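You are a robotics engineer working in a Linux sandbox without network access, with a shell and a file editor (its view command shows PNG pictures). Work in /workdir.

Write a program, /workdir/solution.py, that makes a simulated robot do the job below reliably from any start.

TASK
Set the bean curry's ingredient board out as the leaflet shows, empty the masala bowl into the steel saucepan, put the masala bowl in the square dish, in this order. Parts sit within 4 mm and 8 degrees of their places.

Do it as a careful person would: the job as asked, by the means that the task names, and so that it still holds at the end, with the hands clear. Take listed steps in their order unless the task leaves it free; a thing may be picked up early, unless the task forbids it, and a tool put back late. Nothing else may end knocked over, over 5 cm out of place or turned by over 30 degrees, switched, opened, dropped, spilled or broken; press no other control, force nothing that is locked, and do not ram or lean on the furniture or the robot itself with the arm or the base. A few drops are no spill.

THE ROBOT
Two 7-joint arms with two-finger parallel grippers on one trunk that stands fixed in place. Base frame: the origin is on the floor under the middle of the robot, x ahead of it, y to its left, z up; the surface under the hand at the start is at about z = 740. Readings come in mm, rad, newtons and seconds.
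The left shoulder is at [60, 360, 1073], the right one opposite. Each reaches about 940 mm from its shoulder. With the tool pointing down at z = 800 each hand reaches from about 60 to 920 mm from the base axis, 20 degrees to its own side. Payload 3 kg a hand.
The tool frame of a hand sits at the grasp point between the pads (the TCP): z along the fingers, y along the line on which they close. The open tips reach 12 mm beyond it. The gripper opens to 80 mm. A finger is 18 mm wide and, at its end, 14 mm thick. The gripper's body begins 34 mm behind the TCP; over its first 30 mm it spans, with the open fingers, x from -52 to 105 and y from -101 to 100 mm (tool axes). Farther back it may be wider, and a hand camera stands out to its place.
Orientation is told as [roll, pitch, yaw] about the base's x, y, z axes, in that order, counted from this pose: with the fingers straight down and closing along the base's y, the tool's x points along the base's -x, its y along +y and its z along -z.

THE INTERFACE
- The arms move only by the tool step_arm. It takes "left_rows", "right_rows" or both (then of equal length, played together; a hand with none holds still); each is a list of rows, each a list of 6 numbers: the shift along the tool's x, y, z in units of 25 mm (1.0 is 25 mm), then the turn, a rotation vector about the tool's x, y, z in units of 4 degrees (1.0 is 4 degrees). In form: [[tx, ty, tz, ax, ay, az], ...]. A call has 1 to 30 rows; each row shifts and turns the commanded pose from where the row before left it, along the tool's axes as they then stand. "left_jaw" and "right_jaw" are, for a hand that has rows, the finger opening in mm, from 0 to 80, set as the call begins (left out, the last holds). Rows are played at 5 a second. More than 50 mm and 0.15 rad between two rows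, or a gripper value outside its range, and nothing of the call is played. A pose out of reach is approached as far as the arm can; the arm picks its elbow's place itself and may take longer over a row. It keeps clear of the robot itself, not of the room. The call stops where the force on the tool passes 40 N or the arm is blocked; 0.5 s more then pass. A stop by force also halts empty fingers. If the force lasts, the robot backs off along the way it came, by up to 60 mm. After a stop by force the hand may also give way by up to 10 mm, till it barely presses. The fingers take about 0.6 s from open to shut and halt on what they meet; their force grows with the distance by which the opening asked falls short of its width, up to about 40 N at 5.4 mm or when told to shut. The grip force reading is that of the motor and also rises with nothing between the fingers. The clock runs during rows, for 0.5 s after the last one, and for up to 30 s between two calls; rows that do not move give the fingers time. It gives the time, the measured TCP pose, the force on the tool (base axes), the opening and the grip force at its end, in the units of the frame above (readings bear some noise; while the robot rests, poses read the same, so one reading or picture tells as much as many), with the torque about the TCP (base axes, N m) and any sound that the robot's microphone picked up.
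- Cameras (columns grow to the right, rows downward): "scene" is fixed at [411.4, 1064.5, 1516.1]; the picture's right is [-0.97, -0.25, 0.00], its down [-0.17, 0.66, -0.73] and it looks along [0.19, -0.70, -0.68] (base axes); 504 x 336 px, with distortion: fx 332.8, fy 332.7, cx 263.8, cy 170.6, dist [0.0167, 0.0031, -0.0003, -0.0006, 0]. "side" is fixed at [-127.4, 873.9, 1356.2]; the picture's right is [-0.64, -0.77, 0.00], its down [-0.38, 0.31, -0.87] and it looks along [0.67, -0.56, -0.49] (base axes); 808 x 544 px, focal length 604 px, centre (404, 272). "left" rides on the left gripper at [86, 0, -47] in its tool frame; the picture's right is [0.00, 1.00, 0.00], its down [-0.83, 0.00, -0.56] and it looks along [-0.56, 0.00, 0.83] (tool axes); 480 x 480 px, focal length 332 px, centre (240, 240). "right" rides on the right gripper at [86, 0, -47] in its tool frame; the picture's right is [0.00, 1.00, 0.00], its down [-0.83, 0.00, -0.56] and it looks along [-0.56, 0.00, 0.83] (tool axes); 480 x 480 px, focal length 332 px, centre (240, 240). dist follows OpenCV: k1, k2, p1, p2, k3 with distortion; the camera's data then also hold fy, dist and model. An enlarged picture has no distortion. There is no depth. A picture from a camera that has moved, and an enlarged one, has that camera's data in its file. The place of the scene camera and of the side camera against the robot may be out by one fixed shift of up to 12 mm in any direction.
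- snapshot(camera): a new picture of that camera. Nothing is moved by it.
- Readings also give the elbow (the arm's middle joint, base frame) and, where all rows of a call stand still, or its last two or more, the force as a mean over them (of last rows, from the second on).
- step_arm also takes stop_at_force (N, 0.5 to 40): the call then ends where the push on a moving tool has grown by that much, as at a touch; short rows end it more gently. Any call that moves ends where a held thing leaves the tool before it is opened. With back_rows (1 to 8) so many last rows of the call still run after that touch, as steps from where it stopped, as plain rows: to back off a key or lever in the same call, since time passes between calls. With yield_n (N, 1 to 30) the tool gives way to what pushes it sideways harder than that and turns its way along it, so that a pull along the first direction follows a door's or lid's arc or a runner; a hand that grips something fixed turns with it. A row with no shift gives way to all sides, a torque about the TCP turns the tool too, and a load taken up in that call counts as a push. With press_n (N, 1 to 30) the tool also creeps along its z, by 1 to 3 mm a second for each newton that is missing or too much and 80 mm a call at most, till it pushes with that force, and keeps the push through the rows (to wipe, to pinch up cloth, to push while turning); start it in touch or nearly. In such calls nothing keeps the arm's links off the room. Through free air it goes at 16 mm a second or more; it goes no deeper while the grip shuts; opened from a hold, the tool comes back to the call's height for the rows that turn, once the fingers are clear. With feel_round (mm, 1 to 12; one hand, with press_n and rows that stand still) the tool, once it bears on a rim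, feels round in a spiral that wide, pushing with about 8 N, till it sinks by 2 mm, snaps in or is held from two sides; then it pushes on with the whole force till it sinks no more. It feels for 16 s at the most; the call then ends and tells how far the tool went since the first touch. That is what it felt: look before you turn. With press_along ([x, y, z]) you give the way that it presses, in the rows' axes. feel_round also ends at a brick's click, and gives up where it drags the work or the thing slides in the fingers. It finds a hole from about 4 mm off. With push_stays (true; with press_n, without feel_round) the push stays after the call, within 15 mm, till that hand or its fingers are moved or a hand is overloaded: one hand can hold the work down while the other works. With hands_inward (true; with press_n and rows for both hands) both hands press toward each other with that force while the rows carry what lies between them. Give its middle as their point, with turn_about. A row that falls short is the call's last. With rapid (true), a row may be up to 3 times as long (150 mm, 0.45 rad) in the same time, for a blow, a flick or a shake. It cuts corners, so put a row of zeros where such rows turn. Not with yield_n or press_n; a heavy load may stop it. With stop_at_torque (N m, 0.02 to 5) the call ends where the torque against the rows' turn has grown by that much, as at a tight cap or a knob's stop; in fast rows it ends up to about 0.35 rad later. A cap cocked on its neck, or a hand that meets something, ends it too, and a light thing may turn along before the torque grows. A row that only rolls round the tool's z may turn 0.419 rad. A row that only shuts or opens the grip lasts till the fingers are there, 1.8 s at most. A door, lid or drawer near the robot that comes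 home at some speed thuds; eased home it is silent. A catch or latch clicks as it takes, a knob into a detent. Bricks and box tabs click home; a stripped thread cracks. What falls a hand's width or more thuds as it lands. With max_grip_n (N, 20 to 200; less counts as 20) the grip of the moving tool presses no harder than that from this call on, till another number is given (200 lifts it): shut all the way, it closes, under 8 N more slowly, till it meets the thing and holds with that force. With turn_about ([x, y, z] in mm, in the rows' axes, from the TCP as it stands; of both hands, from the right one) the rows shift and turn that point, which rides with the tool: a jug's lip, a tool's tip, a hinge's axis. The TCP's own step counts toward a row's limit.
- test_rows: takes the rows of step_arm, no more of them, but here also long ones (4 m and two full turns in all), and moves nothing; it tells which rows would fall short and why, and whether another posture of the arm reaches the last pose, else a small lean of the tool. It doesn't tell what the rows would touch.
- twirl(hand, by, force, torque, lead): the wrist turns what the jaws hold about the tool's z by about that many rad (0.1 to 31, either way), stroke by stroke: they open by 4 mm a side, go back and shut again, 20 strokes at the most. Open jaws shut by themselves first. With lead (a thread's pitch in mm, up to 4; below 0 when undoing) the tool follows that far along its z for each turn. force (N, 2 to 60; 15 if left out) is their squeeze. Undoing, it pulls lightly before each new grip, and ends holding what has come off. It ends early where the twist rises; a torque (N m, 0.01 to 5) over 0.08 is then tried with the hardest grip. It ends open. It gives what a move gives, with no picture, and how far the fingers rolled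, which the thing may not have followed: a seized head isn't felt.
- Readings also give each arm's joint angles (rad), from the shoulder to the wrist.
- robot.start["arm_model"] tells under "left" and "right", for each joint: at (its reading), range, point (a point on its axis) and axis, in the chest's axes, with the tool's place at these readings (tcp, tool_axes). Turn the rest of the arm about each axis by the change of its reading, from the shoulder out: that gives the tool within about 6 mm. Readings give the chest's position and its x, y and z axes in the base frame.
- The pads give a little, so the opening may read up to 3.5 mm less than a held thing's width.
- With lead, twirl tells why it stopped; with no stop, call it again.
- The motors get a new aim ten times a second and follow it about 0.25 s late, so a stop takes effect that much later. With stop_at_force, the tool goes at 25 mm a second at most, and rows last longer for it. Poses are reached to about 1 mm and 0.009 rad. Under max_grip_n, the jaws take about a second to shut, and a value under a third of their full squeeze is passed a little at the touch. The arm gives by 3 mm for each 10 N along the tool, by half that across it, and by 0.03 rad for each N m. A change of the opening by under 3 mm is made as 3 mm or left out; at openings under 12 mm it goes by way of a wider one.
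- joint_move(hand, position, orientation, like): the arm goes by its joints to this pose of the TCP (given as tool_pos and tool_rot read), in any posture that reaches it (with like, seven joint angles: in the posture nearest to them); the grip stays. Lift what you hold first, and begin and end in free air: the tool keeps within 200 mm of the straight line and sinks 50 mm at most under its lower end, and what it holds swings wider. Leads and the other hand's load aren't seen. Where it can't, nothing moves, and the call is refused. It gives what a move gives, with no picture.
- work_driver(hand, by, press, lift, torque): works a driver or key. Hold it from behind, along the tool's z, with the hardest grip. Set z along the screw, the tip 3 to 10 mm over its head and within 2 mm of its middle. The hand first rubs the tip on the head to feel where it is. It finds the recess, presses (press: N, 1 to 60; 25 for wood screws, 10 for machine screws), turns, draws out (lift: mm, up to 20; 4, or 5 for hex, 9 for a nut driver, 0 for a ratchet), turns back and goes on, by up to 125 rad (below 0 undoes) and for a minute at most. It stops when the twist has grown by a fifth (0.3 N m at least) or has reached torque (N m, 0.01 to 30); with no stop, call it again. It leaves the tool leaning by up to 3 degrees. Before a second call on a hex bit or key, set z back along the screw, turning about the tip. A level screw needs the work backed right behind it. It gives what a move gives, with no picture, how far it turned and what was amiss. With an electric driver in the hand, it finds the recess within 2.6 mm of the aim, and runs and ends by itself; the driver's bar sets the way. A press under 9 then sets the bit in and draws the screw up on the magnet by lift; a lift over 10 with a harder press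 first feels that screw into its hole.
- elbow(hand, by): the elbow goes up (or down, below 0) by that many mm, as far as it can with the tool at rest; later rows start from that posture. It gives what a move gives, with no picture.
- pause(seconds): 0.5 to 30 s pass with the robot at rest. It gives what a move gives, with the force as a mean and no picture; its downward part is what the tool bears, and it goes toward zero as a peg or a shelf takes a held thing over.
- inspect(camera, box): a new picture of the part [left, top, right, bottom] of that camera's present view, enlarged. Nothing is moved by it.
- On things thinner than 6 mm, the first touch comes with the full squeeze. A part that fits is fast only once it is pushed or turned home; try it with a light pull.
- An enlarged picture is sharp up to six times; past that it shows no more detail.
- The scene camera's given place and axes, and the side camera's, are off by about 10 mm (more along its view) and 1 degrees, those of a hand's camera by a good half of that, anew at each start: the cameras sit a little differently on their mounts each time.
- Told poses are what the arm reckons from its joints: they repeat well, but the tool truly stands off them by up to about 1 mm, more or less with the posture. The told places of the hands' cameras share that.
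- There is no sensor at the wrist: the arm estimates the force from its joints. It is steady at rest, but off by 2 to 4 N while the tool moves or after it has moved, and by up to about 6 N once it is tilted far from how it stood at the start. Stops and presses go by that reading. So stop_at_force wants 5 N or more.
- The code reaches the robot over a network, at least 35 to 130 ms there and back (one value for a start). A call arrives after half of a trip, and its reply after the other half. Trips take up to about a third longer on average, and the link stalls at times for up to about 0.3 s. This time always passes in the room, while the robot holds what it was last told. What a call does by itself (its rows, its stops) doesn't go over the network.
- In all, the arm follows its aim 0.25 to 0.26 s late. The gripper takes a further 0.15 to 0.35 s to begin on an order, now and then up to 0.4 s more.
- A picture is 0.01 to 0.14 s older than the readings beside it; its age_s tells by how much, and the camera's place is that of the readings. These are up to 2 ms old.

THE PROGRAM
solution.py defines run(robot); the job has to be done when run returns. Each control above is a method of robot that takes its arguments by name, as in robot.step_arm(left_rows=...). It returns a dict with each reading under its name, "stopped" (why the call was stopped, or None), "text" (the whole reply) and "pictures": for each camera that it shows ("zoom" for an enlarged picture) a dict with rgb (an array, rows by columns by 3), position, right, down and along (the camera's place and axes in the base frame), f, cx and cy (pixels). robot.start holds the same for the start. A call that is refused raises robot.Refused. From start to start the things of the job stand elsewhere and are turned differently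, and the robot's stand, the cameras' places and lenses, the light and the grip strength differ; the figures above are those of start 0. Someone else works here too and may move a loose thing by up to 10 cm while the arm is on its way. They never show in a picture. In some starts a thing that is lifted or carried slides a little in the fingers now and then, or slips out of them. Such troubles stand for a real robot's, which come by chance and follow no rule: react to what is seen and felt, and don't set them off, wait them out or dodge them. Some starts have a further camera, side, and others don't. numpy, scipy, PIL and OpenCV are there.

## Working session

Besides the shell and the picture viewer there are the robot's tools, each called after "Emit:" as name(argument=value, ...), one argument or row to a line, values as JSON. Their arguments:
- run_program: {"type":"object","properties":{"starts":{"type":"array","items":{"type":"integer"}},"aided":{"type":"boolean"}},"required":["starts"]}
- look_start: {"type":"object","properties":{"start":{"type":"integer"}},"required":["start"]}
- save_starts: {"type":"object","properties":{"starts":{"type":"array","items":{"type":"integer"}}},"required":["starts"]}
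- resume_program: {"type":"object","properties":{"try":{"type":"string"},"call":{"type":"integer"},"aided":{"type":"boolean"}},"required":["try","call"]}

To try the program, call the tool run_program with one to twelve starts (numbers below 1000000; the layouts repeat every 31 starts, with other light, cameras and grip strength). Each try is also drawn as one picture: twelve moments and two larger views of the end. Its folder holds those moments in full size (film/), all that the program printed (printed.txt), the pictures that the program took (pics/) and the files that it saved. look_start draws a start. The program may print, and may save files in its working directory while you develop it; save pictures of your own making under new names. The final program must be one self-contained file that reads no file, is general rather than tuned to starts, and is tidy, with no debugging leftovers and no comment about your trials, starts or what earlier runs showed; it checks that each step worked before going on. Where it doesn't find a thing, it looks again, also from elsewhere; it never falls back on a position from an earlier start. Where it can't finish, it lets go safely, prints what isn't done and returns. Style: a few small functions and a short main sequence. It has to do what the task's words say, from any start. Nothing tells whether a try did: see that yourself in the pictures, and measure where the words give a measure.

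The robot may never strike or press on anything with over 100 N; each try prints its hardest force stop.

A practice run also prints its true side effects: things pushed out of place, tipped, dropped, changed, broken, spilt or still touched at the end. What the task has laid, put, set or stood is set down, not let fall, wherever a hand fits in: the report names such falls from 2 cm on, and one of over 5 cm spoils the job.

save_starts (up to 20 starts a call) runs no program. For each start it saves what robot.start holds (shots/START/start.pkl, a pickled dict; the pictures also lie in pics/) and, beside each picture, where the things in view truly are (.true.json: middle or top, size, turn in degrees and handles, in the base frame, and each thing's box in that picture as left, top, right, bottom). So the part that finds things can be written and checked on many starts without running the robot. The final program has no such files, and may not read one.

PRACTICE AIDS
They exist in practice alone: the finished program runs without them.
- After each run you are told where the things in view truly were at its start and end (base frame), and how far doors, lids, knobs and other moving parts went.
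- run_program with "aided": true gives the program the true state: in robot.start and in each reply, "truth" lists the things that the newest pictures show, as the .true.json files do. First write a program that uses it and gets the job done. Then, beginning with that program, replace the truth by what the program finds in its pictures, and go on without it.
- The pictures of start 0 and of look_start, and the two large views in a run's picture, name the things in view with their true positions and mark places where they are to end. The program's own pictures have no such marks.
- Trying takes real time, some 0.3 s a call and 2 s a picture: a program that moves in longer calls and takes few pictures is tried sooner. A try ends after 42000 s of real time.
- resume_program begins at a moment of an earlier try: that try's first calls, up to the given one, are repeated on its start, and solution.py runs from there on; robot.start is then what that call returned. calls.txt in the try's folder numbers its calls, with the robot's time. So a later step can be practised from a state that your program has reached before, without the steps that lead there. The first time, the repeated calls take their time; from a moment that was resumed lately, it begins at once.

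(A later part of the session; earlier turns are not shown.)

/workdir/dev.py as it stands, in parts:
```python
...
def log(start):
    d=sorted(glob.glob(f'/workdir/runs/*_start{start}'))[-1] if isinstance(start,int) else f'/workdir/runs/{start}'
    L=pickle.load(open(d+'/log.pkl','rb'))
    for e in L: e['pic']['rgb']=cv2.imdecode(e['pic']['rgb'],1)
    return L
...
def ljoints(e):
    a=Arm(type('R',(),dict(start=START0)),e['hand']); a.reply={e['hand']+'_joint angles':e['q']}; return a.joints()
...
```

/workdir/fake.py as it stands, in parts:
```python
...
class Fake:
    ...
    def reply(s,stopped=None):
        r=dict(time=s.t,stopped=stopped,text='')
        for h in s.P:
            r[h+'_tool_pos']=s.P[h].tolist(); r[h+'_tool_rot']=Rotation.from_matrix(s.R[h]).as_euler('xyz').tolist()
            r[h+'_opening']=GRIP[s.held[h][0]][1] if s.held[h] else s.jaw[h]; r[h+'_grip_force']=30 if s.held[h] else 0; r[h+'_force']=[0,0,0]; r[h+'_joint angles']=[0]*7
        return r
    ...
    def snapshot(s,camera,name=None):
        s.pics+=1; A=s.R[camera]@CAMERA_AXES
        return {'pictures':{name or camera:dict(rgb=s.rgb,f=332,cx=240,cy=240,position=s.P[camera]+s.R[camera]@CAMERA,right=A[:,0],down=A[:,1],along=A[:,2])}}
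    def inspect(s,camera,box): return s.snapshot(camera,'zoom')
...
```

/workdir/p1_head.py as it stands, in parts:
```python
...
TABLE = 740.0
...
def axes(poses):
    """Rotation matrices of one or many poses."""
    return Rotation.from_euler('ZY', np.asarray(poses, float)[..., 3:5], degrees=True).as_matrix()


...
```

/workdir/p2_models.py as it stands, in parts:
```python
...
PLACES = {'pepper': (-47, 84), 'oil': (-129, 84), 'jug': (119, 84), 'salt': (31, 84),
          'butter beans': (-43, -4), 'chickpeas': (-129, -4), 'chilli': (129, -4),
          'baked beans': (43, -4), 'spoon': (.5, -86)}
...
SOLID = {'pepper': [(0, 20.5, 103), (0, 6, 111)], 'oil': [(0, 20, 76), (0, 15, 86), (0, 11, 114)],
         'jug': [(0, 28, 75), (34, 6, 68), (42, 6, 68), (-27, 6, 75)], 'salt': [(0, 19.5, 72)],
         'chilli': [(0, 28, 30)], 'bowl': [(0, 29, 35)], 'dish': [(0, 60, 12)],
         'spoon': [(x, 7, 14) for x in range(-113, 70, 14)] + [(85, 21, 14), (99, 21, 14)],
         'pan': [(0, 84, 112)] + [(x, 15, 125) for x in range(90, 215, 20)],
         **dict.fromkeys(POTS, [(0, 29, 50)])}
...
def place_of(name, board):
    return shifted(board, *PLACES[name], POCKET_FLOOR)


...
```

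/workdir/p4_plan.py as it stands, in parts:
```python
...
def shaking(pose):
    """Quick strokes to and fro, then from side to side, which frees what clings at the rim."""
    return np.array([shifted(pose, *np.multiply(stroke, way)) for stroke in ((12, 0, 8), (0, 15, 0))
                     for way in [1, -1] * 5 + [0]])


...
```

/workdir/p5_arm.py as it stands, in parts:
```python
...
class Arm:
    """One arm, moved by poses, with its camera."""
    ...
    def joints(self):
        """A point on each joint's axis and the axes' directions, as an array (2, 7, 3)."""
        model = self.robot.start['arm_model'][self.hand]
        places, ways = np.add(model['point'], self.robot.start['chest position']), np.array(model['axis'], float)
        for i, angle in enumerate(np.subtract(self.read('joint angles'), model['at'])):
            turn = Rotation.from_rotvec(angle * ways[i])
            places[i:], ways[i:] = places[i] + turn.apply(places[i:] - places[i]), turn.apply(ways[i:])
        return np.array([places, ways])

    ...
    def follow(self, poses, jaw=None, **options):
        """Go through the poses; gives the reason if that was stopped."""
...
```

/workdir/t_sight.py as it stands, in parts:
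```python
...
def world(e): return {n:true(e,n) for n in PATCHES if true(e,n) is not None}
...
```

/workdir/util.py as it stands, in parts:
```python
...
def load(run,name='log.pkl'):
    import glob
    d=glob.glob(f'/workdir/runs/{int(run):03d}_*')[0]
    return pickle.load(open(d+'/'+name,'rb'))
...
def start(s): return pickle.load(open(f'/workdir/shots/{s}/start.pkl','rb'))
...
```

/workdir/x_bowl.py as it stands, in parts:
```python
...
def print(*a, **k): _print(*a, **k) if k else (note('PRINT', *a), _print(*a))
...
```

```bash
cd /workdir; ls runs | tail -8; ls runs/040_start189 | head -20; cat runs/040_start189/printed.txt; grep -n "" runs/040_start189/calls.txt | tail -130 | awk '{printf "%s | ", $0} END {print ""}' | cut -c1-4500; cat dev.py | head -80; cat x_bowl.py; cat build.sh; cat p9_dev.py
```

```text
039_start219
039_start220
039_start221
039_start222
039_start223
040_start189
040_start196
040_start213
calls.txt
film
film.png
pics
printed.txt
solution.py
Trouble: the left arm did not get there (stopped in row 5 (left hand): the held thing left the tool; the commanded pose is now the measured one)
Trouble: no longer see the chickpeas at the same place
Trouble: the right arm did not get there (stopped in row 2 (right hand): the arm was blocked (forearm on something outside); the commanded pose is now the measured one)
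The bowl has fallen over, so masala may be spilt.
Trouble: could not find the bowl
Trouble: could not find the bowl
Trouble: could not find the bowl
Trouble: could not find the bowl
Trouble: could not find the bowl
Not done: empty the masala bowl, put the bowl in the dish
873:873 1338.4 s snapshot | 874:874 1338.5 s test_rows | 875:875 1340.5 s step_arm | 876:876 1340.5 s test_rows | 877:877 1345.6 s step_arm | 878:878 1346.7 s pause | 879:879 1346.8 s snapshot | 880:880 1346.9 s test_rows | 881:881 1350.7 s step_arm | 882:882 1351.8 s pause | 883:883 1351.9 s snapshot | 884:884 1352.0 s test_rows | 885:885 1356.1 s step_arm | 886:886 1357.2 s pause | 887:887 1357.3 s snapshot | 888:888 1357.4 s test_rows | 889:889 1361.2 s step_arm | 890:890 1362.3 s pause | 891:891 1362.4 s snapshot | 892:892 1365.5 s step_arm | 893:893 1365.7 s test_rows | 894:894 1372.3 s step_arm | 895:895 1373.4 s pause | 896:896 1373.5 s snapshot | 897:897 1373.8 s test_rows | 898:898 1378.8 s step_arm | 899:899 1379.9 s pause | 900:900 1380.0 s snapshot | 901:901 1380.8 s test_rows | 902:902 1385.2 s step_arm | 903:903 1386.3 s pause | 904:904 1386.4 s snapshot | 905:905 1387.3 s test_rows | 906:906 1390.5 s step_arm | 907:907 1391.6 s pause | 908:908 1391.7 s snapshot | 909:909 1392.5 s test_rows | 910:910 1399.2 s step_arm | 911:911 1400.2 s step_arm | 912:912 1401.3 s pause | 913:913 1401.4 s snapshot | 914:914 1402.2 s test_rows | 915:915 1407.2 s step_arm | 916:916 1407.3 s test_rows | 917:917 1411.7 s step_arm | 918:918 1412.8 s pause | 919:919 1412.9 s snapshot | 920:920 1413.0 s test_rows | 921:921 1416.8 s step_arm | 922:922 1418.0 s pause | 923:923 1418.1 s snapshot | 924:924 1418.2 s test_rows | 925:925 1422.6 s step_arm | 926:926 1423.7 s pause | 927:927 1423.8 s snapshot | 928:928 1423.9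 s test_rows | 929:929 1427.7 s step_arm | 930:930 1428.8 s pause | 931:931 1428.9 s snapshot | 932:932 1429.1 s test_rows | 933:933 1430.9 s step_arm | 934:934 1431.0 s test_rows | 935:935 1436.2 s step_arm | 936:936 1437.3 s pause | 937:937 1437.4 s snapshot | 938:938 1437.5 s test_rows | 939:939 1441.3 s step_arm | 940:940 1442.4 s pause | 941:941 1442.5 s snapshot | 942:942 1442.9 s test_rows | 943:943 1446.9 s step_arm | 944:944 1448.0 s pause | 945:945 1448.1 s snapshot | 946:946 1448.2 s test_rows | 947:947 1452.0 s step_arm | 948:948 1453.2 s pause | 949:949 1453.3 s snapshot | 950:950 1454.8 s test_rows | 951:951 1459.7 s step_arm | 952:952 1460.8 s pause | 953:953 1460.9 s snapshot | 954:954 1461.8 s test_rows | 955:955 1466.0 s step_arm | 956:956 1467.1 s pause | 957:957 1467.2 s snapshot | 958:958 1468.1 s test_rows | 959:959 1474.8 s step_arm | 960:960 1476.1 s step_arm | 961:961 1477.2 s pause | 962:962 1477.3 s snapshot | 963:963 1478.2 s test_rows | 964:964 1483.8 s step_arm | 965:965 1483.9 s test_rows | 966:966 1488.3 s step_arm | 967:967 1489.4 s pause | 968:968 1489.5 s snapshot | 969:969 1489.7 s test_rows | 970:970 1493.5 s step_arm | 971:971 1494.6 s pause | 972:972 1494.7 s snapshot | 973:973 1494.8 s test_rows | 974:974 1499.2 s step_arm | 975:975 1500.3 s pause | 976:976 1500.4 s snapshot | 977:977 1500.6 s test_rows | 978:978 1504.4 s step_arm | 979:979 1505.5 s pause | 980:980 1505.6 s snapshot | 981:981 1505.7 s test_rows | 982:982 1507.5 s step_arm | 983:983 1510.9 s joint_move | 984:984 1511.0 s test_rows | 985:985 1516.2 s step_arm | 986:986 1517.4 s pause | 987:987 1517.5 s snapshot | 988:988 1517.6 s test_rows | 989:989 1521.4 s step_arm | 990:990 1522.5 s pause | 991:991 1522.6 s snapshot | 992:992 1522.8 s test_rows | 993:993 1526.8 s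 step_arm | 994:994 1527.9 s pause | 995:995 1528.0 s snapshot | 996:996 1528.1 s test_rows | 997:997 1531.7 s step_arm | 998:998 1532.8 s pause | 999:999 1532.9 s snapshot | 1000:1000 1535.9 s step_arm | 1001:1001 1536.0 s test_rows | 1002:1002 1538.2 s step_arm | 
from util import *
for _f in ('p1_head','p2_models','p3_vision','p4_plan','p5_arm','p6_task'): exec(open(f'/workdir/{_f}.py').read())
np.set_printoptions(suppress=True,precision=2,linewidth=170)
OLD={'butter beans':'butter','baked beans':'baked'}
def view(e): return View(e['pic'],e['open'],e['fix'])
def true(e,n):
    p=e['W'].get(OLD.get(n,n))
    if p is None: return None
    p=np.r_[p,0]
    if n=='jug': p=shifted(p,-2.2)
    if e['tag'].split()[0] not in('lift','hover'): p[2]=740 if p[2]<745 else 751
    return p
def entries(n,*tags):
    for e in data(OLD.get(n,n),*tags):
        p=true(e,n); t=e['tag'].split()[0]
        if p is None or (e['tilt'][OLD.get(n,n)] or 0)>(10 if n=='pan' else 4): continue
        if t in('at','shut','lift','hover') and np.linalg.norm(np.array(e['r'][e['cam']+'_tool_pos'])-p[:3])>125: continue
        if t in('shut','lift','hover') and e['r'][e['cam']+'_grip_force']<5: continue
        if t in ('look','pre','after') and not (abs(proj(e['pic'],p[:3])-240)<170).all(): continue
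        yield e
import glob
def log(start):
    d=sorted(glob.glob(f'/workdir/runs/*_start{start}'))[-1] if isinstance(start,int) else f'/workdir/runs/{start}'
    L=pickle.load(open(d+'/log.pkl','rb'))
    for e in L: e['pic']['rgb']=cv2.imdecode(e['pic']['rgb'],1)
    return L
START0=pickle.load(open('/workdir/shots/0/start.pkl','rb'))
def ljoints(e):
    a=Arm(type('R',(),dict(start=START0)),e['hand']); a.reply={e['hand']+'_joint angles':e['q']}; return a.joints()
def lview(e,fix=None): return View(e['pic'],e['open'],ljoints(e),np.r_[e['fix'] if fix is None else fix,np.zeros(5)][:11],e['green'])
def draw(e,items=(),k=1,fix=None):
    v=lview(e,fix); im=cv2.resize(e['pic']['rgb'],None,fx=k,fy=k,interpolation=cv2.INTER_CUBIC)
    for n,p,c in items:
        E=EDGES['board'] if n=='board' else outline(n,np.array(p,float),v)
        for u in (v.trace(E,np.array(p,float))[0] if len(E) else ()): cv2.circle(im,tuple(np.int32((u+.5)*k)),1,c,-1)
    return im
def survey_views(L):
    fix={e['hand']:e['fix'] for e in L}
    return [lview(e,fix[e['hand']]) for e in L[:8]]
def cview(run,name,opening=80,green=None):
    import json
    p=json.load(open(f'/workdir/runs/{run}/pics/{name}.json')); p['rgb']=cv2.imread(f'/workdir/runs/{run}/pics/{name}.png')[...,::-1].copy()
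    for k in ('position','right','down','along'): p[k]=np.array(p[k])
    v=View(p,opening,np.zeros((2,7,3)),FLAWLESS,green); v.rgb=p['rgb']; return v
def vdraw(v,items,k=2,crop=None):
    im=cv2.resize(v.rgb,None,fx=k,fy=k,interpolation=cv2.INTER_CUBIC)
    for n,p,c in items:
        if p is None: continue
        E=outline(n,np.array(p,float),v)
        for u in (v.trace(E,np.array(p,float))[0] if len(E) else ()): cv2.circle(im,tuple(np.int32((u+.5)*k)),1,c,-1)
    if crop is not None:
        c=v.project(np.array(crop,float))*k; im=cv2.getRectSubPix(im,(160*k,160*k),tuple(map(float,c)))
    return im

# ---- practice only: bowl steps alone, at times with a bad first placement
_print = print
def print(*a, **k): _print(*a, **k) if k else (note('PRINT', *a), _print(*a))
_pe = Cook.persist
def pe(self, step, *a):
    if step.__name__ in ('set_out', 'clear_the_way'): return True
    return _pe(self, step, *a)
Cook.persist = pe
_po = Cook.pour
def po(self):
    _po(self)
    self.hold = self.hold + [(5, -6, 8, -9)[int(self.world['board'][0] * 1000) % 4], 1, 0, 0, 0]; note('OFFSET', self.hold)
Cook.pour = po
hook(Cook, 'bowl_in_dish', lambda a, k, r: (r, (TRUTH['bowl'] - TRUTH['dish'])[:2] if TRUTH else ''))
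#!/bin/bash
# build.sh [dev] [extra file]
cd /workdir; cat p1_head.py p2_models.py p3_vision.py p4_plan.py p5_arm.py p6_task.py > solution.py
if [ "$1" = dev ]; then cat p9_dev.py $2 >> solution.py; fi
python3 -m py_compile solution.py && wc -l solution.py


# ---- dev hooks
import pickle, sys, time, traceback
np.set_printoptions(suppress=True, precision=1, linewidth=200)
LOG = []; NOTES = open('notes.txt', 'w'); COOK = []
def note(*a): print(COOK[0].arm.reply['time'] if COOK else '', *a, file=NOTES, flush=True)
def hook(cls, name, show):
    f = getattr(cls, name) if cls else globals()[name]
    def g(*a, **k):
        try: r = f(*a, **k)
        except Trouble as t: note(name, 'TROUBLE', t); raise
        s = show(a, k, r)
        if s is not None: note(name, *s)
        return r
    setattr(cls, name, g) if cls else globals().__setitem__(name, g)
_vi = View.__init__
def vi(self, picture, opening, joints, mount, green=None):
    _vi(self, picture, opening, joints, mount, green); c = COOK[0]
    LOG.append(dict(tag=sys._getframe(2).f_code.co_name, pic={**picture, 'rgb': cv2.imencode('.jpg', picture['rgb'], [1, 97])[1]}, open=opening, fix=mount.copy(), green=green, t=c.arm.reply['time'],
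                    hand=c.arm.hand, q=c.arm.read('joint angles'), pose=c.arm.pose(), world={k: v.copy() for k, v in c.world.items()}, load=c.load, hold=c.hold, seated=list(c.seated), truth=dict(TRUTH)))
View.__init__ = vi
NAMES={'oil cruet':'oil','pepper grinder':'pepper','salt cellar':'salt','tomato jug':'jug','chickpea pot':'chickpeas','butter bean pot':'butter beans','baked bean pot':'baked beans','chilli dish':'chilli','masala bowl':'bowl','curry spoon':'spoon','steel saucepan':'pan','saucer':'dish','ingredient board':'board'}
TRUTH = {}
def take_truth(r):
    T = r.get('truth') or []
    for a in (T.get('things', []) if isinstance(T, dict) else T):
        if a['name'] in NAMES:
            n = NAMES[a['name']]; p = np.r_[a.get('centre', a.get('top')), a['yaw'], 0]
            TRUTH[n] = np.r_[shifted(p, -{'jug': 11, 'pan': 65}.get(n, 0))[:4], a.get('tilt', 0)]
    return r
def err(n, p): return () if p is None or n not in TRUTH else ('ERR', np.r_[(p - TRUTH[n])[:2], wrapped(p[3] - TRUTH[n][3]) * (n in ('board', 'jug', 'spoon'))])
hook(Cook, '__init__', lambda a, k, r: COOK.append(a[0]))
hook(None, 'sight', lambda a, k, r: (len(LOG) - 1, a[0], r, 'T', TRUTH.get(a[0]), 'd', None if r is None else (r - a[2][a[0]])[:2], *err(a[0], r)))
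hook(Cook, 'confirm', lambda a, k, r: (len(LOG) - 1, a[1], *err(a[1], a[0].world[a[1]])))
hook(None, 'sight_glass', lambda a, k, r: (len(LOG) - 1, r, None if r is None else ((r - a[2]['dish'])[:2], round(refine('bowl', a[1], r)[1], 2)), *err('bowl', r)))
hook(None, 'rim_light', lambda a, k, r: (len(LOG) - 1, round(float(r), 3), TRUTH.get('spoon')))
hook(None, 'jug_turn', lambda a, k, r: (r[0][3], round(r[1], 2)))
hook(None, 'fit_board', lambda a, k, r: (len(LOG) - 1, r[0][[0, 1, 3]], round(r[2], 2), *err('board', r[0]), *([str(r[1].round(2).tolist())] if a[3] == WITH_JOINTS else [])))
hook(Cook, 'pick', lambda a, k, r: (*a[1:], a[0].hold, a[0].arm.read('opening'), a[0].arm.read('grip_force')))
hook(Cook, 'lower', lambda a, k, r: (round(r, 1),))
hook(Arm, 'press_down', lambda a, k, r: (k, a[0].pose(), str(a[0].reply['stopped'])[30:70]))
hook(Cook, 'is_set', lambda a, k, r: (a[1], (a[0].world[a[1]] - place_of(a[1], a[0].world['board']))[:4]) if over_board(a[0].world[a[1]], a[0].world['board']) else None)
hook(None, 'masala_share', lambda a, k, r: (len(LOG) - 1, round(r, 4)))
hook(None, 'plan_detour', lambda a, k, r: (a[0], r[0]))
hook(None, 'plan_pour', lambda a, k, r: (len(r), r[0][0]))
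hook(Arm, 'reaches', lambda a, k, r: None if r else (a[0].hand, a[0].pose(), a[1][-1], np.degrees(a[0].read('joint angles')).round()))
hook(Arm, 'follow', lambda a, k, r: (a[1][-1], a[0].pose(), r, [l for l in a[0].reply['text'].split('\n') if 'short' in l or 'sound' in l]) if (r and 'stop_at_force' not in k) or 'sound' in a[0].reply['text'] or 'short' in a[0].reply['text'] else None)
hook(Arm, 'play', lambda a, k, r: ('FORCE', np.array(a[0].read('force')), k, r) if np.linalg.norm(a[0].read('force')) > 22 or (r and 'asked' not in r and 'left the tool' not in r and 'sank' not in r) else None)
hook(Arm, 'unwind', lambda a, k, r: (np.degrees(a[0].read('joint angles')),))
_run = run
def run(robot):
    class Spy:
        def __getattr__(s, k):
            f = getattr(robot, k)
            return (lambda *a, **kw: take_truth(f(*a, **kw))) if k in ('snapshot', 'step_arm', 'inspect') else f
    try: _run(Spy())
    finally: pickle.dump(LOG, open('log.pkl', 'wb'))
    if 'board' in TRUTH:
        B = TRUTH['board'] * [1, 1, 1, 1, 0]
        note('END', ' '.join(f"{n[:6]}{np.r_[((TRUTH[n] - place_of(n, B))[:3] @ axes(B))[:2], TRUTH[n][2], wrapped(TRUTH[n][3] - B[3]) * (n in POINTING), TRUTH[n][4]].round(1).tolist()}" for n in PLACES), 'bowl', (TRUTH['bowl'] - TRUTH['dish'])[:2], TRUTH['bowl'][2])
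```

```bash
cd /workdir; awk '$2>560 && $2<800' runs/040_start189/calls.txt | awk '{printf "%s %s %s | ", $1,$2,substr($4,1,5)} END {print ""}'; ls runs/040_start189/pics | tr '\n' ' ' | cut -c1-1800; ls runs/040_start189/film; cat n.sh; ./n.sh 96 'blocked|plan_pour|pick bowl|masala' 20 400; cat p1_head.py
```

```text
392 561.2 step_ | 393 561.3 test_ | 394 564.1 step_ | 395 565.2 pause | 396 565.3 snaps | 397 565.8 test_ | 398 572.4 step_ | 399 574.2 step_ | 400 574.3 test_ | 401 580.9 step_ | 402 581.7 step_ | 403 582.8 pause | 404 582.9 snaps | 405 583.2 test_ | 406 588.2 step_ | 407 589.3 pause | 408 589.4 snaps | 409 589.9 test_ | 410 593.4 step_ | 411 594.5 pause | 412 594.6 snaps | 413 595.1 test_ | 414 601.7 step_ | 415 602.5 step_ | 416 607.9 joint | 417 608.0 test_ | 418 615.0 step_ | 419 616.0 step_ | 420 617.1 pause | 421 617.2 snaps | 422 618.3 step_ | 423 621.2 step_ | 424 623.0 step_ | 425 624.2 step_ | 426 624.5 test_ | 427 630.6 step_ | 428 630.8 test_ | 429 633.5 step_ | 430 634.6 pause | 431 634.7 snaps | 432 641.4 step_ | 433 642.6 step_ | 434 643.6 step_ | 435 649.2 step_ | 436 650.4 step_ | 437 650.5 test_ | 438 657.1 step_ | 439 657.9 step_ | 440 659.9 step_ | 441 661.5 step_ | 442 662.9 step_ | 443 663.1 test_ | 444 669.3 step_ | 445 670.4 pause | 446 670.5 snaps | 447 670.8 test_ | 448 676.0 step_ | 449 677.2 pause | 450 677.3 snaps | 451 677.8 test_ | 452 681.2 step_ | 453 682.3 pause | 454 682.4 snaps | 455 684.2 test_ | 456 687.0 step_ | 457 688.1 pause | 458 688.2 snaps | 459 689.1 step_ | 460 691.9 step_ | 461 693.7 step_ | 462 694.9 step_ | 463 695.0 test_ | 464 700.2 step_ | 465 701.2 step_ | 466 702.2 step_ | 467 704.0 step_ | 468 705.4 step_ | 469 705.5 test_ | 470 710.1 step_ | 471 711.2 pause | 472 711.3 snaps | 473 712.1 test_ | 474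 715.5 step_ | 475 716.6 pause | 476 716.7 snaps | 477 717.5 test_ | 478 724.1 step_ | 479 725.3 step_ | 480 726.5 pause | 481 726.6 snaps | 482 727.4 test_ | 483 732.0 step_ | 484 732.1 test_ | 485 736.5 step_ | 486 737.6 pause | 487 737.7 snaps | 488 737.9 test_ | 489 741.6 step_ | 490 742.8 pause | 491 742.9 snaps | 492 743.0 test_ | 493 747.4 step_ | 494 748.5 pause | 495 748.6 snaps | 496 748.7 test_ | 497 752.5 step_ | 498 753.6 pause | 499 753.8 snaps | 500 753.9 test_ | 501 755.7 step_ | 502 755.8 test_ | 503 761.0 step_ | 504 762.1 pause | 505 762.2 snaps | 506 762.3 test_ | 507 766.1 step_ | 508 767.2 pause | 509 767.4 snaps | 510 767.5 test_ | 511 771.5 step_ | 512 772.6 pause | 513 772.7 snaps | 514 772.8 test_ | 515 776.6 step_ | 516 777.7 pause | 517 777.8 snaps | 518 779.2 test_ | 519 784.0 step_ | 520 785.1 pause | 521 785.2 snaps | 522 785.9 test_ | 523 790.1 step_ | 524 791.2 pause | 525 791.4 snaps | 526 792.1 test_ | 527 798.7 step_ | 528 799.9 step_ | 
000_left.json 000_left.png 000_right.json 000_right.png 000_scene.json 000_scene.png 000_side.json 000_side.png 007_left.json 007_left.png 012_left.json 012_left.png 017_left.json 017_left.png 022_left.json 022_left.png 029_right.json 029_right.png 034_right.json 034_right.png 039_right.json 039_right.png 044_right.json 044_right.png 049_right.json 049_right.png 054_right.json 054_right.png 058_right.json 058_right.png 063_right.json 063_right.png 068_right.json 068_right.png 072_right.json 072_right.png 083_left.json 083_left.png 088_left.json 088_left.png 092_left.json 092_left.png 097_left.json 097_left.png 1001_right.json 1001_right.png 1006_right.json 1006_right.png 1010_right.json 1010_right.png 1014_right.json 1014_right.png 1018_right.json 1018_right.png 1023_right.json 1023_right.png 1029_left.json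 1029_left.png 102_left.json 102_left.png 1033_left.json 1033_left.png 1037_left.json 1037_left.png 1041_left.json 1041_left.png 1048_right.json 1048_right.png 1052_right.json 1052_right.png 1057_right.json 1057_right.png 1061_right.json 1061_right.png 106_left.json 106_left.png 111_left.json 111_left.png 116_left.json 116_left.png 130_left.json 130_left.png 135_left.json 135_left.png 140_left.json 140_left.png 155_left.json 155_left.png 160_left.json 160_left.png 169_left.json 169_left.png 173_left.json 173_left.png 182_left.json 182_left.png 186_left.json 186_left.png 190_left.json 190_left.png 199_left.json 199_left.png 203_left.json 203_left.png 212_left.json 212_left.png 216_left.json 216_left.png 217_zoom.json 217_zoom.png 222_left.json 222_left.png 230_left.json 230_left.png 235_left.json 235_left.png 243_left.json 243_left.png 244_zoom.json 244_zoom.png 249_left.json 249_left.png 253_left.json 253_left.png 262_left.json 262_left.png 266_left.json 266_left.png 
00_0s.png
01_49s.png
02_91s.png
03_162s.png
04_237s.png
05_377s.png
06_524s.png
07_762s.png
08_900s.png
09_1110s.png
10_1299s.png
11_1538s.png
#!/bin/bash
# n.sh START FROM_REGEX COUNT
d=$(ls -d /workdir/runs/*_start$1 | tail -1); grep -m1 -A${3:-20} -E "$2" $d/notes.txt | sed -E 's/ +/ /g; s/\[ /[/g; s/ \]/]/g' | cut -c1-${4:-150}
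1622.7 pick bowl right [0. 0. 27. 110. -35.] [0. -0. 26.6 109.9 -35.] 56.7 44.6
1631.4 TIPPED bowl
1638.4 sight 185 pan [801.7 -207.8 740. 263.4 0.] T [803.2 -208.8 787. -99. 0.] d [18.3 -0.1] ERR [-1.5 1. 0.]
1644.8 sight 186 dish [428.2 -312.3 740. 12.9 0.] T [428. -314. 744. -167. 0.] d [7.1 11.7] ERR [0.2 1.7 0.]
1649.8 sight 187 bowl [366.8 -90.8 763. 195.1 80.] T [357. -96. 766. 16. 80.] d [9. 7.4] ERR [9.8 5.2 0.]
1649.8 plan_detour bowl [400. 300. 740. 195.1 0.]
1671.5 pick TROUBLE no longer see the bowl at the same place
1671.5 PRINT Trouble: no longer see the bowl at the same place
1691.2 sight 189 pan [803.2 -207.5 740. 263.4 0.] T [803.2 -208.8 787. -99. 0.] d [1.6 0.3] ERR [0.1 1.3 0.]
1697.6 sight 190 dish [428.9 -312.7 740. 12.5 0.] T [428. -314. 744. -167. 0.] d [0.6 -0.4] ERR [0.9 1.3 0.]
1709.3 unwind [-6. -36.8 -10.9 141. -6.7 75.6 -13.2]
1717.8 sight 191 bowl [363.6 -112.5 763. 105.9 80.] T [357. -96. 766. 16. 80.] d [-3.2 -21.8] ERR [6.6 -16.5 0.]
1717.8 plan_detour bowl [440. -500. 740. 105.9 0.]
1732.0 pick bowl right [0. 0. 27. 20. -30.] [-4.3 8.6 24.4 0. -30.] 56.9 44.9
1739.7 lower 6.8
1747.5 sight 193 bowl [431.1 -490.6 740. 415.9 0.] T [430. -492. 757. -53. 0.] d [-8.9 9.4] ERR [1.1 1.4 0.]
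1753.9 sight 194 bowl [434.6 -474.7 740. 0. 0.] T [430. -492. 757. -53. 0.] d [3.5 16.] ERR [4.6 17.3 0.]
1753.9 pick TROUBLE no longer see the bowl at the same place
1753.9 PRINT Trouble: no longer see the bowl at the same place
1763.5 sight 195 pan [803.5 -207.8 740. 263.4 0.] T [803.2 -208.8 787. -99. 0.] d [0.3 -0.2] ERR [0.3 1. 0.]
1770.1 sight 196 dish [428.3 -312.2 740. 12.8 0.] T [428. -314. 744. -167. 0.] d [-0.6 0.5] ERR [0.3 1.8 0.]
"""Set out the curry's ingredient board, empty the masala into the pan, put its bowl in the dish.

Units are mm and degrees in the base frame. A pose is [x, y, z, yaw, lean]: a turn about the
vertical, then a tilt about the turned y axis. A thing's pose is that of the middle of its foot.
"""
import copy

import cv2
import numpy as np
from scipy.optimize import least_squares
from scipy.spatial import ConvexHull
from scipy.spatial.transform import Rotation

RNG = np.random.default_rng(0)
TABLE = 740.0


class Trouble(Exception):
    """A step did not work."""


class BoardMoved(Trouble):
    """The board has to be found again."""


# ---------------------------------------------------------------- geometry

def axes(poses):
    """Rotation matrices of one or many poses."""
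    return Rotation.from_euler('ZY', np.asarray(poses, float)[..., 3:5], degrees=True).as_matrix()


def placed(points, poses):
    """Points (n, 3) of a thing's own frame, in the base frame at each of the poses."""
    poses = np.asarray(poses, float)
    return np.asarray(points, float) @ np.swapaxes(axes(poses), -1, -2) + poses[..., None, :3]


def shifted(pose, x=0.0, y=0.0, z=0.0):
    """The pose, moved along its own axes."""
    return np.r_[placed([[x, y, z]], pose)[0], pose[3:]]


def raised(poses, by):
    return np.asarray(poses, float) + [0, 0, by, 0, 0]


def wrapped(angle):
    return (angle + 180) % 360 - 180


def without(world, name):
    return {other: pose for other, pose in world.items() if other != name}


def grid(*ranges):
    return np.stack(np.meshgrid(*ranges, indexing='ij'), -1).reshape(-1, len(ranges)).astype(float)


def ring(radius, z, count=8, x=0, y=0, start=0):
    a = np.radians(start) + np.linspace(0, 2 * np.pi, count, endpoint=False)
    return np.c_[x + radius * np.cos(a), y + radius * np.sin(a), np.full(count, float(z))]


def disc(radius, z, x=0):
    return np.vstack([ring(radius, z, 7, x), ring(radius / 2, z, 3, x)])


def wall(radius, low, high):
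    return np.vstack([ring(radius, low), ring(radius, high, start=22)])


def frame(a, b, z):
    return np.vstack([grid(np.linspace(-a, a, 5) * .85, [-b, b], [z]),
                      grid([-a, a], np.linspace(-b, b, 4) * .85, [z])])


def sheet(across, up):
    """Points on the face of the leaning leaflet."""
    return grid(across, up) @ [[1, 0, 0], [0, .574, .819]]


def hoop(radius, z, count=36, x=0, y=0):
    """Short strokes (n, 2, 3) round a circle."""
    return np.stack([ring(radius, z, count, x, y), ring(radius, z, count, x, y, .5)], 1)


def spoon_rim(radius):
    return hoop(radius, 11.5) * [1.37, 1, 1] + [91.2, 0, 0]


def strokes(corners, step=6):
    """Short strokes (n, 2, 3) along a chain of lines."""
    out = []
    for a, b in zip(np.array(corners[:-1], float), np.array(corners[1:], float)):
        length = np.linalg.norm(b - a)
        middles = np.linspace(a, b, 2 * max(1, int(length / step)) + 1)[1::2]
        out += [(p, p + .2 * (b - a) / length) for p in middles]
    return np.array(out)


def oblong(a, b, corner, z, step):
    """Strokes along the straight sides of a rectangle with round corners, clockwise."""
    u, v = a - corner, b - corner
    sides = [(-u, b, u, b), (a, v, a, -v), (u, -b, -u, -b), (-a, -v, -a, v)]
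    return np.vstack([strokes([(x0, y0, z), (x1, y1, z)], step) for x0, y0, x1, y1 in sides])
```

```bash
cd /workdir; cat > x_look.py <<'EOF'

def run(robot):
    arm = Arm(robot, 'right')
    print(robot.start['text'][:900])
    print(robot.start.keys())
    for cam in ('scene', 'side', 'left'):
        try: robot.snapshot(camera=cam)
        except robot.Refused as e: print(e)
    pose = arm.pose(); print(pose)
    robot.inspect(camera='scene', box=[150, 30, 330, 150])
    r = arm.follow(shaking(pose)[:4]); print(r, arm.reply['text'][:900])
EOF
cat p1_head.py p2_models.py p3_vision.py p4_plan.py p5_arm.py p6_task.py x_look.py > solution.py; python3 - <<'EOF'
import pickle,numpy as np
S=pickle.load(open('/workdir/shots/0/start.pkl','rb'))
print(S['arm_model']['right'])
EOF
sed -i "s/model = self.robot.start\['arm_model'\]\[self.hand\]/model = MODEL[self.hand]/" solution.py
python3 - <<'EOF'
import pickle
S=pickle.load(open('/workdir/shots/0/start.pkl','rb'))
open('/workdir/solution.py','a').write('\nMODEL = '+repr(S['arm_model'])+'\n')
EOF
python3 -m py_compile solution.py
```

```text
{'at': [0.56863, -0.08884, 0.08325, 1.8778, 0.00768, 1.35246, 0.64926], 'range': [[-2.86234, 2.86234], [-1.72788, 1.72788], [-2.86234, 2.86234], [0.10472, 3.03687], [-2.86234, 2.86234], [-0.57596, 3.12414], [-3.64774, 2.07694]], 'point': [[60.0, -360.0, 0.0], [60.0, -360.0, 0.0], [36.4, -375.1, 314.8], [101.7, -325.2, 322.0], [414.0, -87.0, 319.3], [414.0, -87.0, 319.3], [484.0, -33.8, 212.3]], 'axis': [[0.0, 0.0, 1.0], [-0.5385, 0.8426, 0.0], [-0.0747, -0.0477, 0.9961], [-0.6065, 0.7951, -0.0074], [0.7772, 0.5908, -0.2168], [-0.6051, 0.7961, 0.0001], [-0.0003, -0.0001, -1.0]], 'slides': [False, False, False, False, False, False, False], 'tcp': [484.0, -33.8, 112.3], 'tool_axes': [[-1.0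, -0.0006, 0.0003], [-0.0006, 1.0, -0.0001], [-0.0003, -0.0001, -1.0]]}
```

Emit:
resume_program(
  try="040_start189",
  call=433,
  aided=true,
)

```text
start 189: the program ran to its end; ended at 644 s after 5 calls; force stops 0; side effects: cb spice is still touched; cb jug is still touched; picture: runs/041_start189/film.png
truly, at the start (base frame, mm): ingredient board middle [536.0, 10.0, 749.0], turned -90.0 degrees; curry spoon middle [519.0, 229.0, 747.0], turned 0.0 degrees; oil cruet middle [718.0, 131.0, 797.0], turned 172.0 degrees; pepper grinder middle [643.0, 486.0, 795.0], turned 51.0 degrees; salt cellar middle [706.0, 252.0, 776.0], turned 48.0 degrees; tomato jug middle [743.0, -43.0, 778.0], turned -97.0 degrees; chickpea pot middle [607.0, 408.0, 765.0], turned 170.0 degrees; butter bean pot middle [402.0, 350.0, 765.0], turned -113.0 degrees; baked bean pot middle [585.0, 320.0, 765.0], turned 82.0 degrees; chilli dish middle [421.0, 494.0, 755.0], turned -68.0 degrees; masala bowl middle [352.0, -86.0, 757.0], turned 0.0 degrees; steel saucepan middle [793.0, -273.0, 787.0], turned -99.0 degrees; saucer top [428.0, -314.0, 744.0], turned -167.0 degrees
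truly, at the end (base frame, mm): ingredient board middle [536.0, 10.0, 749.0], turned -90.0 degrees; curry spoon middle [451.0, 9.0, 758.0], turned -90.0 degrees; oil cruet middle [621.0, 138.0, 808.0], turned 172.0 degrees; pepper grinder middle [621.0, 57.0, 806.0], turned 23.0 degrees; salt cellar middle [620.0, -22.0, 787.0], turned 7.0 degrees; tomato jug middle [618.0, -122.0, 789.0], turned -88.0 degrees; chickpea pot middle [533.0, 138.0, 776.0], turned 88.0 degrees; butter bean pot middle [532.0, 52.0, 776.0], turned 87.0 degrees; baked bean pot middle [533.0, -34.0, 776.0], turned -79.0 degrees; chilli dish middle [532.0, -120.0, 766.0], turned 112.0 degrees; masala bowl middle [811.0, -219.0, 965.0], turned 53.0 degrees; steel saucepan middle [793.0, -273.0, 787.0], turned -99.0 degrees; saucer top [428.0, -314.0, 744.0], turned -167.0 degrees; cork mat middle [601.0, -295.0, 744.0], turned -90.0 degrees; leaflet middle [921.0, 117.0, 873.0], turned -94.0 degrees; square dish middle [428.0, -314.0, 746.0], turned -167.0 degrees
time: 642.6
left_tool_pos: [397.3, 499.7, 1151.2]
left_tool_rot: [-0.002, 0.002, 0.004]
left_force: [-1.4, -1.9, 1.6]
left_torque: [0.43, -0.13, -0.02]
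left_opening: 79.8
left_grip_force: 0.1
left_joint angles: [-0.173, -0.623, -0.178, 2.447, -0.106, 1.314, -0.286]
left_elbow: [-59.0, 354.0, 1377.0]
right_tool_pos: [808.0, -216.5, 959.3]
right_tool_rot: [-3.115, 1.311, -0.899]
right_force: [-0.9, 1.0, -0.9]
right_torque: [0.02, -0.03, -0.03]
right_opening: 57.0
right_grip_force: 34.1
right_joint angles: [1.258, 1.717, -1.431, 1.466, -0.401, 0.805, -1.07]
right_elbow: [233.1, -89.2, 1014.9]
right joints allow a turn about the tool's z of: [3.142, -2.793]
the right forearm leant on something, up to 21 N
chest position: [-0.5, 0.2, 1073.0]
chest axes: [[1.0, 0.0, 0.0005], [0.0, 1.0, -0.0002], [-0.0005, 0.0002, 1.0]]
dict_keys(['stopped', 'text', 'time', 'left_tool_pos', 'left_tool_rot', 'left_force', 'left_torque', 'left_opening', 'left_grip_force', 'left_joint angles', 'left_elbow', 'right_tool_pos', 'right_tool_rot', 'right_force', 'right_torque', 'right_opening', 'right_grip_force', 'right_joint angles', 'right_elbow', "right joints allow a turn about the tool's z of", 'the right forearm leant on something, up to 21 N', 'chest position', 'chest axes', 'truth', 'pictures', 'arm_model'])
[ 808.         -216.5         959.3         127.01855455  104.88020369]
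stopped in row 2 (right hand): the arm was blocked (forearm on something outside); the commanded pose is now the measured one time: 644.1
left_tool_pos: [397.6, 499.6, 1151.1]
left_tool_rot: [-0.002, 0.002, 0.004]
left_force: [-1.8, -2.8, 1.1]
left_torque: [0.26, -0.25, 0.08]
left_opening: 79.8
left_grip_force: 0.1
left_joint angles: [-0.173, -0.623, -0.178, 2.447, -0.106, 1.314, -0.286]
left_elbow: [-59.0, 354.0, 1377.0]
right_tool_pos: [807.4, -213.5, 958.1]
right_tool_rot: [-3.098, 1.306, -0.878]
right_force: [0.6, 1.6, 0.2]
right_torque: [0.01, 0.04, -0.04]
right_opening: 56.6
right_grip_force: 33.4
right_joint angles: [1.258, 1.705, -1.417, 1.459, -0.429, 0.82, -1.049]
right_elbow: [232.9, -89.0, 1018.1]
right joints allow a turn about the tool's z of: [3.142, -2.793]
the right forearm leant on something, up to 42 N
chest position: [-0.2, 0.1, 1073.0]
chest axes: [[1.0, 0.0, 0.0002], [0.0, 1.0, -0.0001], [-0.0002, 0.0001, 1.0]]
hardest press of base, trunk or arm so far: 41 N
stops so far: 1
stopped in row
```

```bash
cd /workdir; ls runs/041_start189/pics; tail -5 runs/041_start189/printed.txt | cut -c1-300; grep -n "SOLID *=" -A14 p2_models.py; grep -l "leant on" runs/*/printed.txt runs/*/notes.txt 2>/dev/null | head
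```

```text
480_scene.json
480_scene.png
481_side.json
481_side.png
482_left.json
482_left.png
483_zoom.json
483_zoom.png
chest position: [-0.2, 0.1, 1073.0]
chest axes: [[1.0, 0.0, 0.0002], [0.0, 1.0, -0.0001], [-0.0002, 0.0001, 1.0]]
hardest press of base, trunk or arm so far: 41 N
stops so far: 1
stopped in row
19:SOLID = {'pepper': [(0, 20.5, 103), (0, 6, 111)], 'oil': [(0, 20, 76), (0, 15, 86), (0, 11, 114)],
20-         'jug': [(0, 28, 75), (34, 6, 68), (42, 6, 68), (-27, 6, 75)], 'salt': [(0, 19.5, 72)],
21-         'chilli': [(0, 28, 30)], 'bowl': [(0, 29, 35)], 'dish': [(0, 60, 12)],
22-         'spoon': [(x, 7, 14) for x in range(-113, 70, 14)] + [(85, 21, 14), (99, 21, 14)],
23-         'pan': [(0, 84, 112)] + [(x, 15, 125) for x in range(90, 215, 20)],
24-         **dict.fromkeys(POTS, [(0, 29, 50)])}
25-
26-# Outlines of round things, as cones (radius and height below, radius and height above, rim shows).
27-CONES = {'pepper': [(19.8, 0, 19.5, 26, 0), (16, 46, 19, 70, 0), (19, 82, 18.7, 94, 1), (4, 105, 3.5, 110, 1)],
28-         'oil': [(20, 2, 19.8, 30, 0), (18, 34, 18, 62, 1), (10, 99.5, 9.9, 113.5, 1)],
29-         'jug': [(25, 1.5, 27.7, 74, 1), (21.8, 4, 24, 57, 1)],
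30-         'salt': [(19.5, 2, 19.2, 36, 0), (15.3, 43, 15.5, 44, 0), (15.8, 50.5, 14, 69, 1)],
31-         'chilli': [(23.8, 1, 27.5, 29.5, 1), (24.6, 29, 24.6, 29, 1)],
32-         'bowl': [(23, 1, 29, 35, 1), (21, 7, 21, 7, 1)],
33-         'pan': [(77, 90, 77, 90, 1)],
runs/041_start189/printed.txt
```

View /workdir/runs/041_start189/pics/481_side.png

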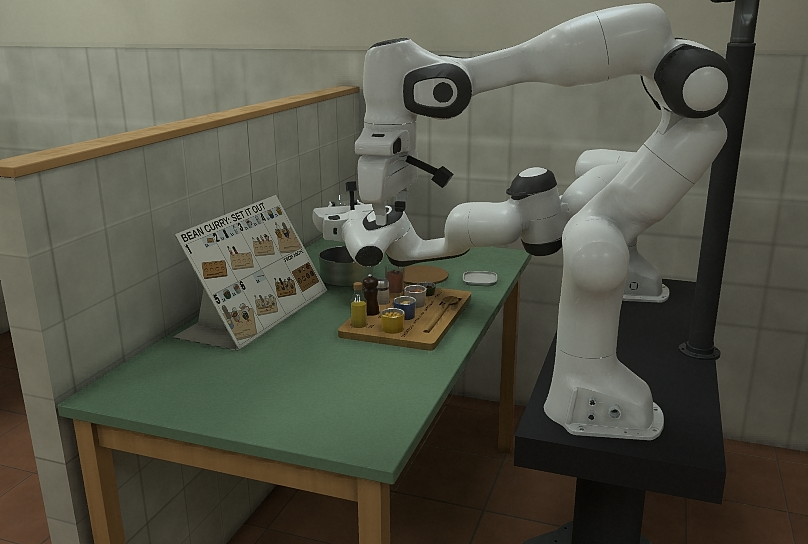

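View /workdir/runs/041_start189/pics/483_zoom.png

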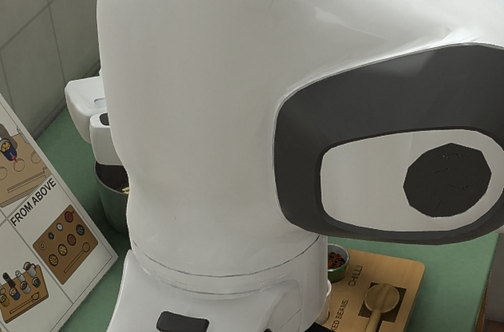

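```bash
cd /workdir; cat > t_fore.py <<'EOF'
from dev import *
import os
def spheres(J):
    P,A=J; w=P[5]; u=A[5]; f=A[4]
    S=[(w+80*u,50),(w,50)]+[(w+80*u-d*f,30) for d in (60,100,140,180)]+[(w-d*f,60) for d in (210,260,310)]+[(P[3],70)]
    return S
def clear(J,world):
    out=[]
    for c,r in spheres(J):
        best=(c[2]-r-TABLE,'table')
        for n,p in world.items():
            if n in SOLID and n!='bowl':
                x,y,z=(c-p[:3])@axes(p)
                for at,rad,top in SOLID[n]:
                    d=np.hypot(max(np.hypot(x-at,y)-rad,0),max(z-top,0))-r
                    if d<best[0]: best=(d,n)
        out.append(best)
    return out
rows={}
if os.path.exists('pour_cases.pkl'): rows=pickle.load(open('pour_cases.pkl','rb'))
else:
    for d in sorted(glob.glob('runs/*/log.pkl')):
        run=d.split('/')[1]
        if int(run[:3])<14: continue
        try: L=pickle.load(open(d,'rb'))
        except Exception as e: continue
        E=[e for e in L if e['tag']=='shake_out' and 'q' in e]
        if E:
            e=E[0]; e.pop('pic'); rows[run]=e
    pickle.dump(rows,open('pour_cases.pkl','wb'))
if __name__=='__main__':
    seen={}
    for run,e in rows.items(): seen[int(run.split('start')[1])%31]=(run,e)
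    for k in sorted(seen):
        run,e=seen[k]; J=ljoints(e); c=clear(J,e['world']); i=int(np.argmin([x[0] for x in c]))
        print(k,run,e['hand'][0],e['pose'].round(),'w',J[0][5].round(),'u',J[1][5].round(2),'elb',J[0][3].round(),i,round(c[i][0]),c[i][1])
    e=dict(hand='right',q=[1.258,1.717,-1.431,1.466,-0.401,0.805,-1.07]); J=ljoints(e); B=np.array([536,10,740,-90,0.])
    print(J[0][5],J[1][5],clear(J,{n:place_of(n,B) for n in PLACES}))
EOF
timeout 550 python3 t_fore.py
```

```text
0 029_start155 r [ 682. -216.  955.  139.  105.] w [ 487. -105.  975.] u [-0.47 -0.74 -0.48] elb [ 118.  -39. 1090.] 0 117 pan
1 026_start156 r [ 779. -388.  955.  124.  105.] w [ 622. -229.  975.] u [-0.66 -0.59 -0.46] elb [ 312. -208. 1216.] 0 32 pan
2 026_start157 r [ 688. -162.  955.  143.  105.] w [486. -67. 974.] u [-0.4  -0.77 -0.5 ] elb [ 112.  -38. 1091.] 0 115 pan
3 026_start158 r [ 809. -219.  955.  126.  105.] w [627. -86. 955.] u [-0.4  -0.54 -0.74] elb [ 255.  -98. 1082.] 0 20 jug
4 034_start97 r [ 717. -262.  955.  134.  105.] w [ 525. -145.  967.] u [-0.45 -0.66 -0.6 ] elb [ 339. -356. 1242.] 0 107 pan
5 034_start98 r [ 779. -317.  955.  129.  105.] w [ 606. -175.  976.] u [-0.59 -0.65 -0.47] elb [ 304. -205. 1225.] 0 117 pan
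6 033_start99 r [ 682. -254.  955.  136.  105.] w [ 498. -127.  978.] u [-0.55 -0.73 -0.4 ] elb [ 272. -227. 1283.] 0 122 pan
7 034_start100 r [ 802. -372.  955.  125.  105.] w [ 639. -218.  972.] u [-0.62 -0.6  -0.5 ] elb [ 325. -226. 1209.] 0 95 jug
8 034_start101 r [ 850. -443.  955.  120.  105.] w [ 695. -281.  969.] u [-0.62 -0.53 -0.58] elb [ 350. -230. 1149.] 0 110 pan
9 023_start133 r [ 831. -278.  955.  132.  105.] w [ 643. -156.  964.] u [-0.44 -0.62 -0.65] elb [ 358. -298. 1193.] 0 103 pan
10 038_start165 r [ 775. -177.  955.  140.  105.] w [577. -71. 976.] u [-0.45 -0.75 -0.49] elb [ 237. -103. 1169.] 0 117 pan
11 024_start135 r [ 798. -289.  965.  141.  105.] w [ 604. -177.  990.] u [-0.49 -0.78 -0.39] elb [ 297. -202. 1233.] 0 129 pan
12 030_start167 r [ 850. -346.  955.  127.  105.] w [ 673. -207.  965.] u [-0.49 -0.58 -0.65] elb [ 303. -142. 1079.] 0 99 jug
13 030_start168 r [ 749. -263.  954.  134.  105.] w [ 565. -136.  974.] u [-0.53 -0.69 -0.49] elb [ 206.  -72. 1119.] 0 31 pan
14 025_start138 r [ 784. -309.  954.  130.  105.] w [ 603. -176.  969.] u [-0.5  -0.63 -0.59] elb [ 345. -320. 1228.] 0 108 pan
15 038_start170 r [ 763. -258.  955.  134.  105.] w [ 573. -139.  968.] u [-0.46 -0.67 -0.58] elb [ 339. -308. 1234.] 0 108 pan
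16 038_start171 r [ 793. -326.  954.  128.  105.] w [ 613. -191.  965.] u [-0.49 -0.61 -0.62] elb [ 352. -341. 1217.] 0 105 pan
17 025_start141 r [ 786. -364.  954.  125.  105.] w [ 624. -211.  975.] u [-0.64 -0.61 -0.47] elb [ 308. -198. 1209.] 0 108 jug
18 025_start142 r [ 610. -234.  955.  139.  105.] w [ 422. -113.  980.] u [-0.54 -0.77 -0.34] elb [ 251. -242. 1310.] 0 126 pan
19 038_start174 r [ 635. -438.  955.  118.  105.] w [ 489. -266.  973.] u [-0.68 -0.52 -0.51] elb [ 306. -442. 1272.] 0 113 pan
20 037_start175 r [ 748. -346.  955.  127.  105.] w [ 574. -205.  969.] u [-0.54 -0.61 -0.59] elb [ 340. -363. 1241.] 0 108 pan
21 025_start145 r [ 670. -416.  955.  121.  105.] w [ 523. -247.  977.] u [-0.71 -0.56 -0.43] elb [ 199.  -66. 1105.] 0 120 pan
22 037_start177 r [ 675. -412.  955.  121.  105.] w [ 530. -243.  980.] u [-0.73 -0.56 -0.39] elb [ 294. -289. 1290.] 0 123 pan
23 025_start147 r [ 766. -307.  955.  130.  105.] w [ 587. -173.  972.] u [-0.54 -0.64 -0.55] elb [ 224.  -78. 1088.] 0 112 pan
24 036_start179 r [ 756. -333.  955.  128.  105.] w [ 579. -195.  969.] u [-0.52 -0.61 -0.6 ] elb [ 343. -358. 1237.] 0 105 pan
25 037_start180 r [ 756. -371.  955.  125.  105.] w [ 598. -212.  976.] u [-0.67 -0.61 -0.43] elb [ 288. -174. 1215.] 0 120 pan
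26 026_start150 r [ 694. -245.  956.  136.  105.] w [ 505. -125.  974.] u [-0.5  -0.71 -0.49] elb [ 139.  -44. 1090.] 0 116 pan
27 026_start151 r [ 754. -200.  954.  139.  105.] w [561. -87. 976.] u [-0.49 -0.74 -0.46] elb [ 267. -159. 1226.] 0 118 pan
28 026_start152 r [ 769. -338.  954.  128.  105.] w [ 602. -188.  976.] u [-0.63 -0.64 -0.44] elb [ 274. -141. 1186.] 0 119 pan
29 026_start153 r [ 745. -337.  954.  128.  105.] w [ 570. -197.  970.] u [-0.54 -0.61 -0.58] elb [ 339. -357. 1244.] 0 109 pan
30 026_start154 r [ 675. -213.  955.  139.  105.] w [ 480. -103.  975.] u [-0.47 -0.74 -0.48] elb [ 110.  -38. 1092.] 0 117 pan
[620.08 -95.26 946.19] [-0.24 -0.47 -0.85] [(np.float64(2.1707633049766457), 'jug'), (np.float64(70.19265034790055), 'jug'), (np.float64(48.91865532255636), 'jug'), (np.float64(76.4418728261205), 'baked beans'), (np.float64(88.51023274177747), 'baked beans'), (np.float64(108.7519129894103), 'baked beans'), (np.float64(136.99869495094214), 'baked beans'), (np.float64(167.845978078645), 'baked beans'), (np.float64(193.41642666981636), 'table'), (np.float64(205.4691284291673), 'table')]
```

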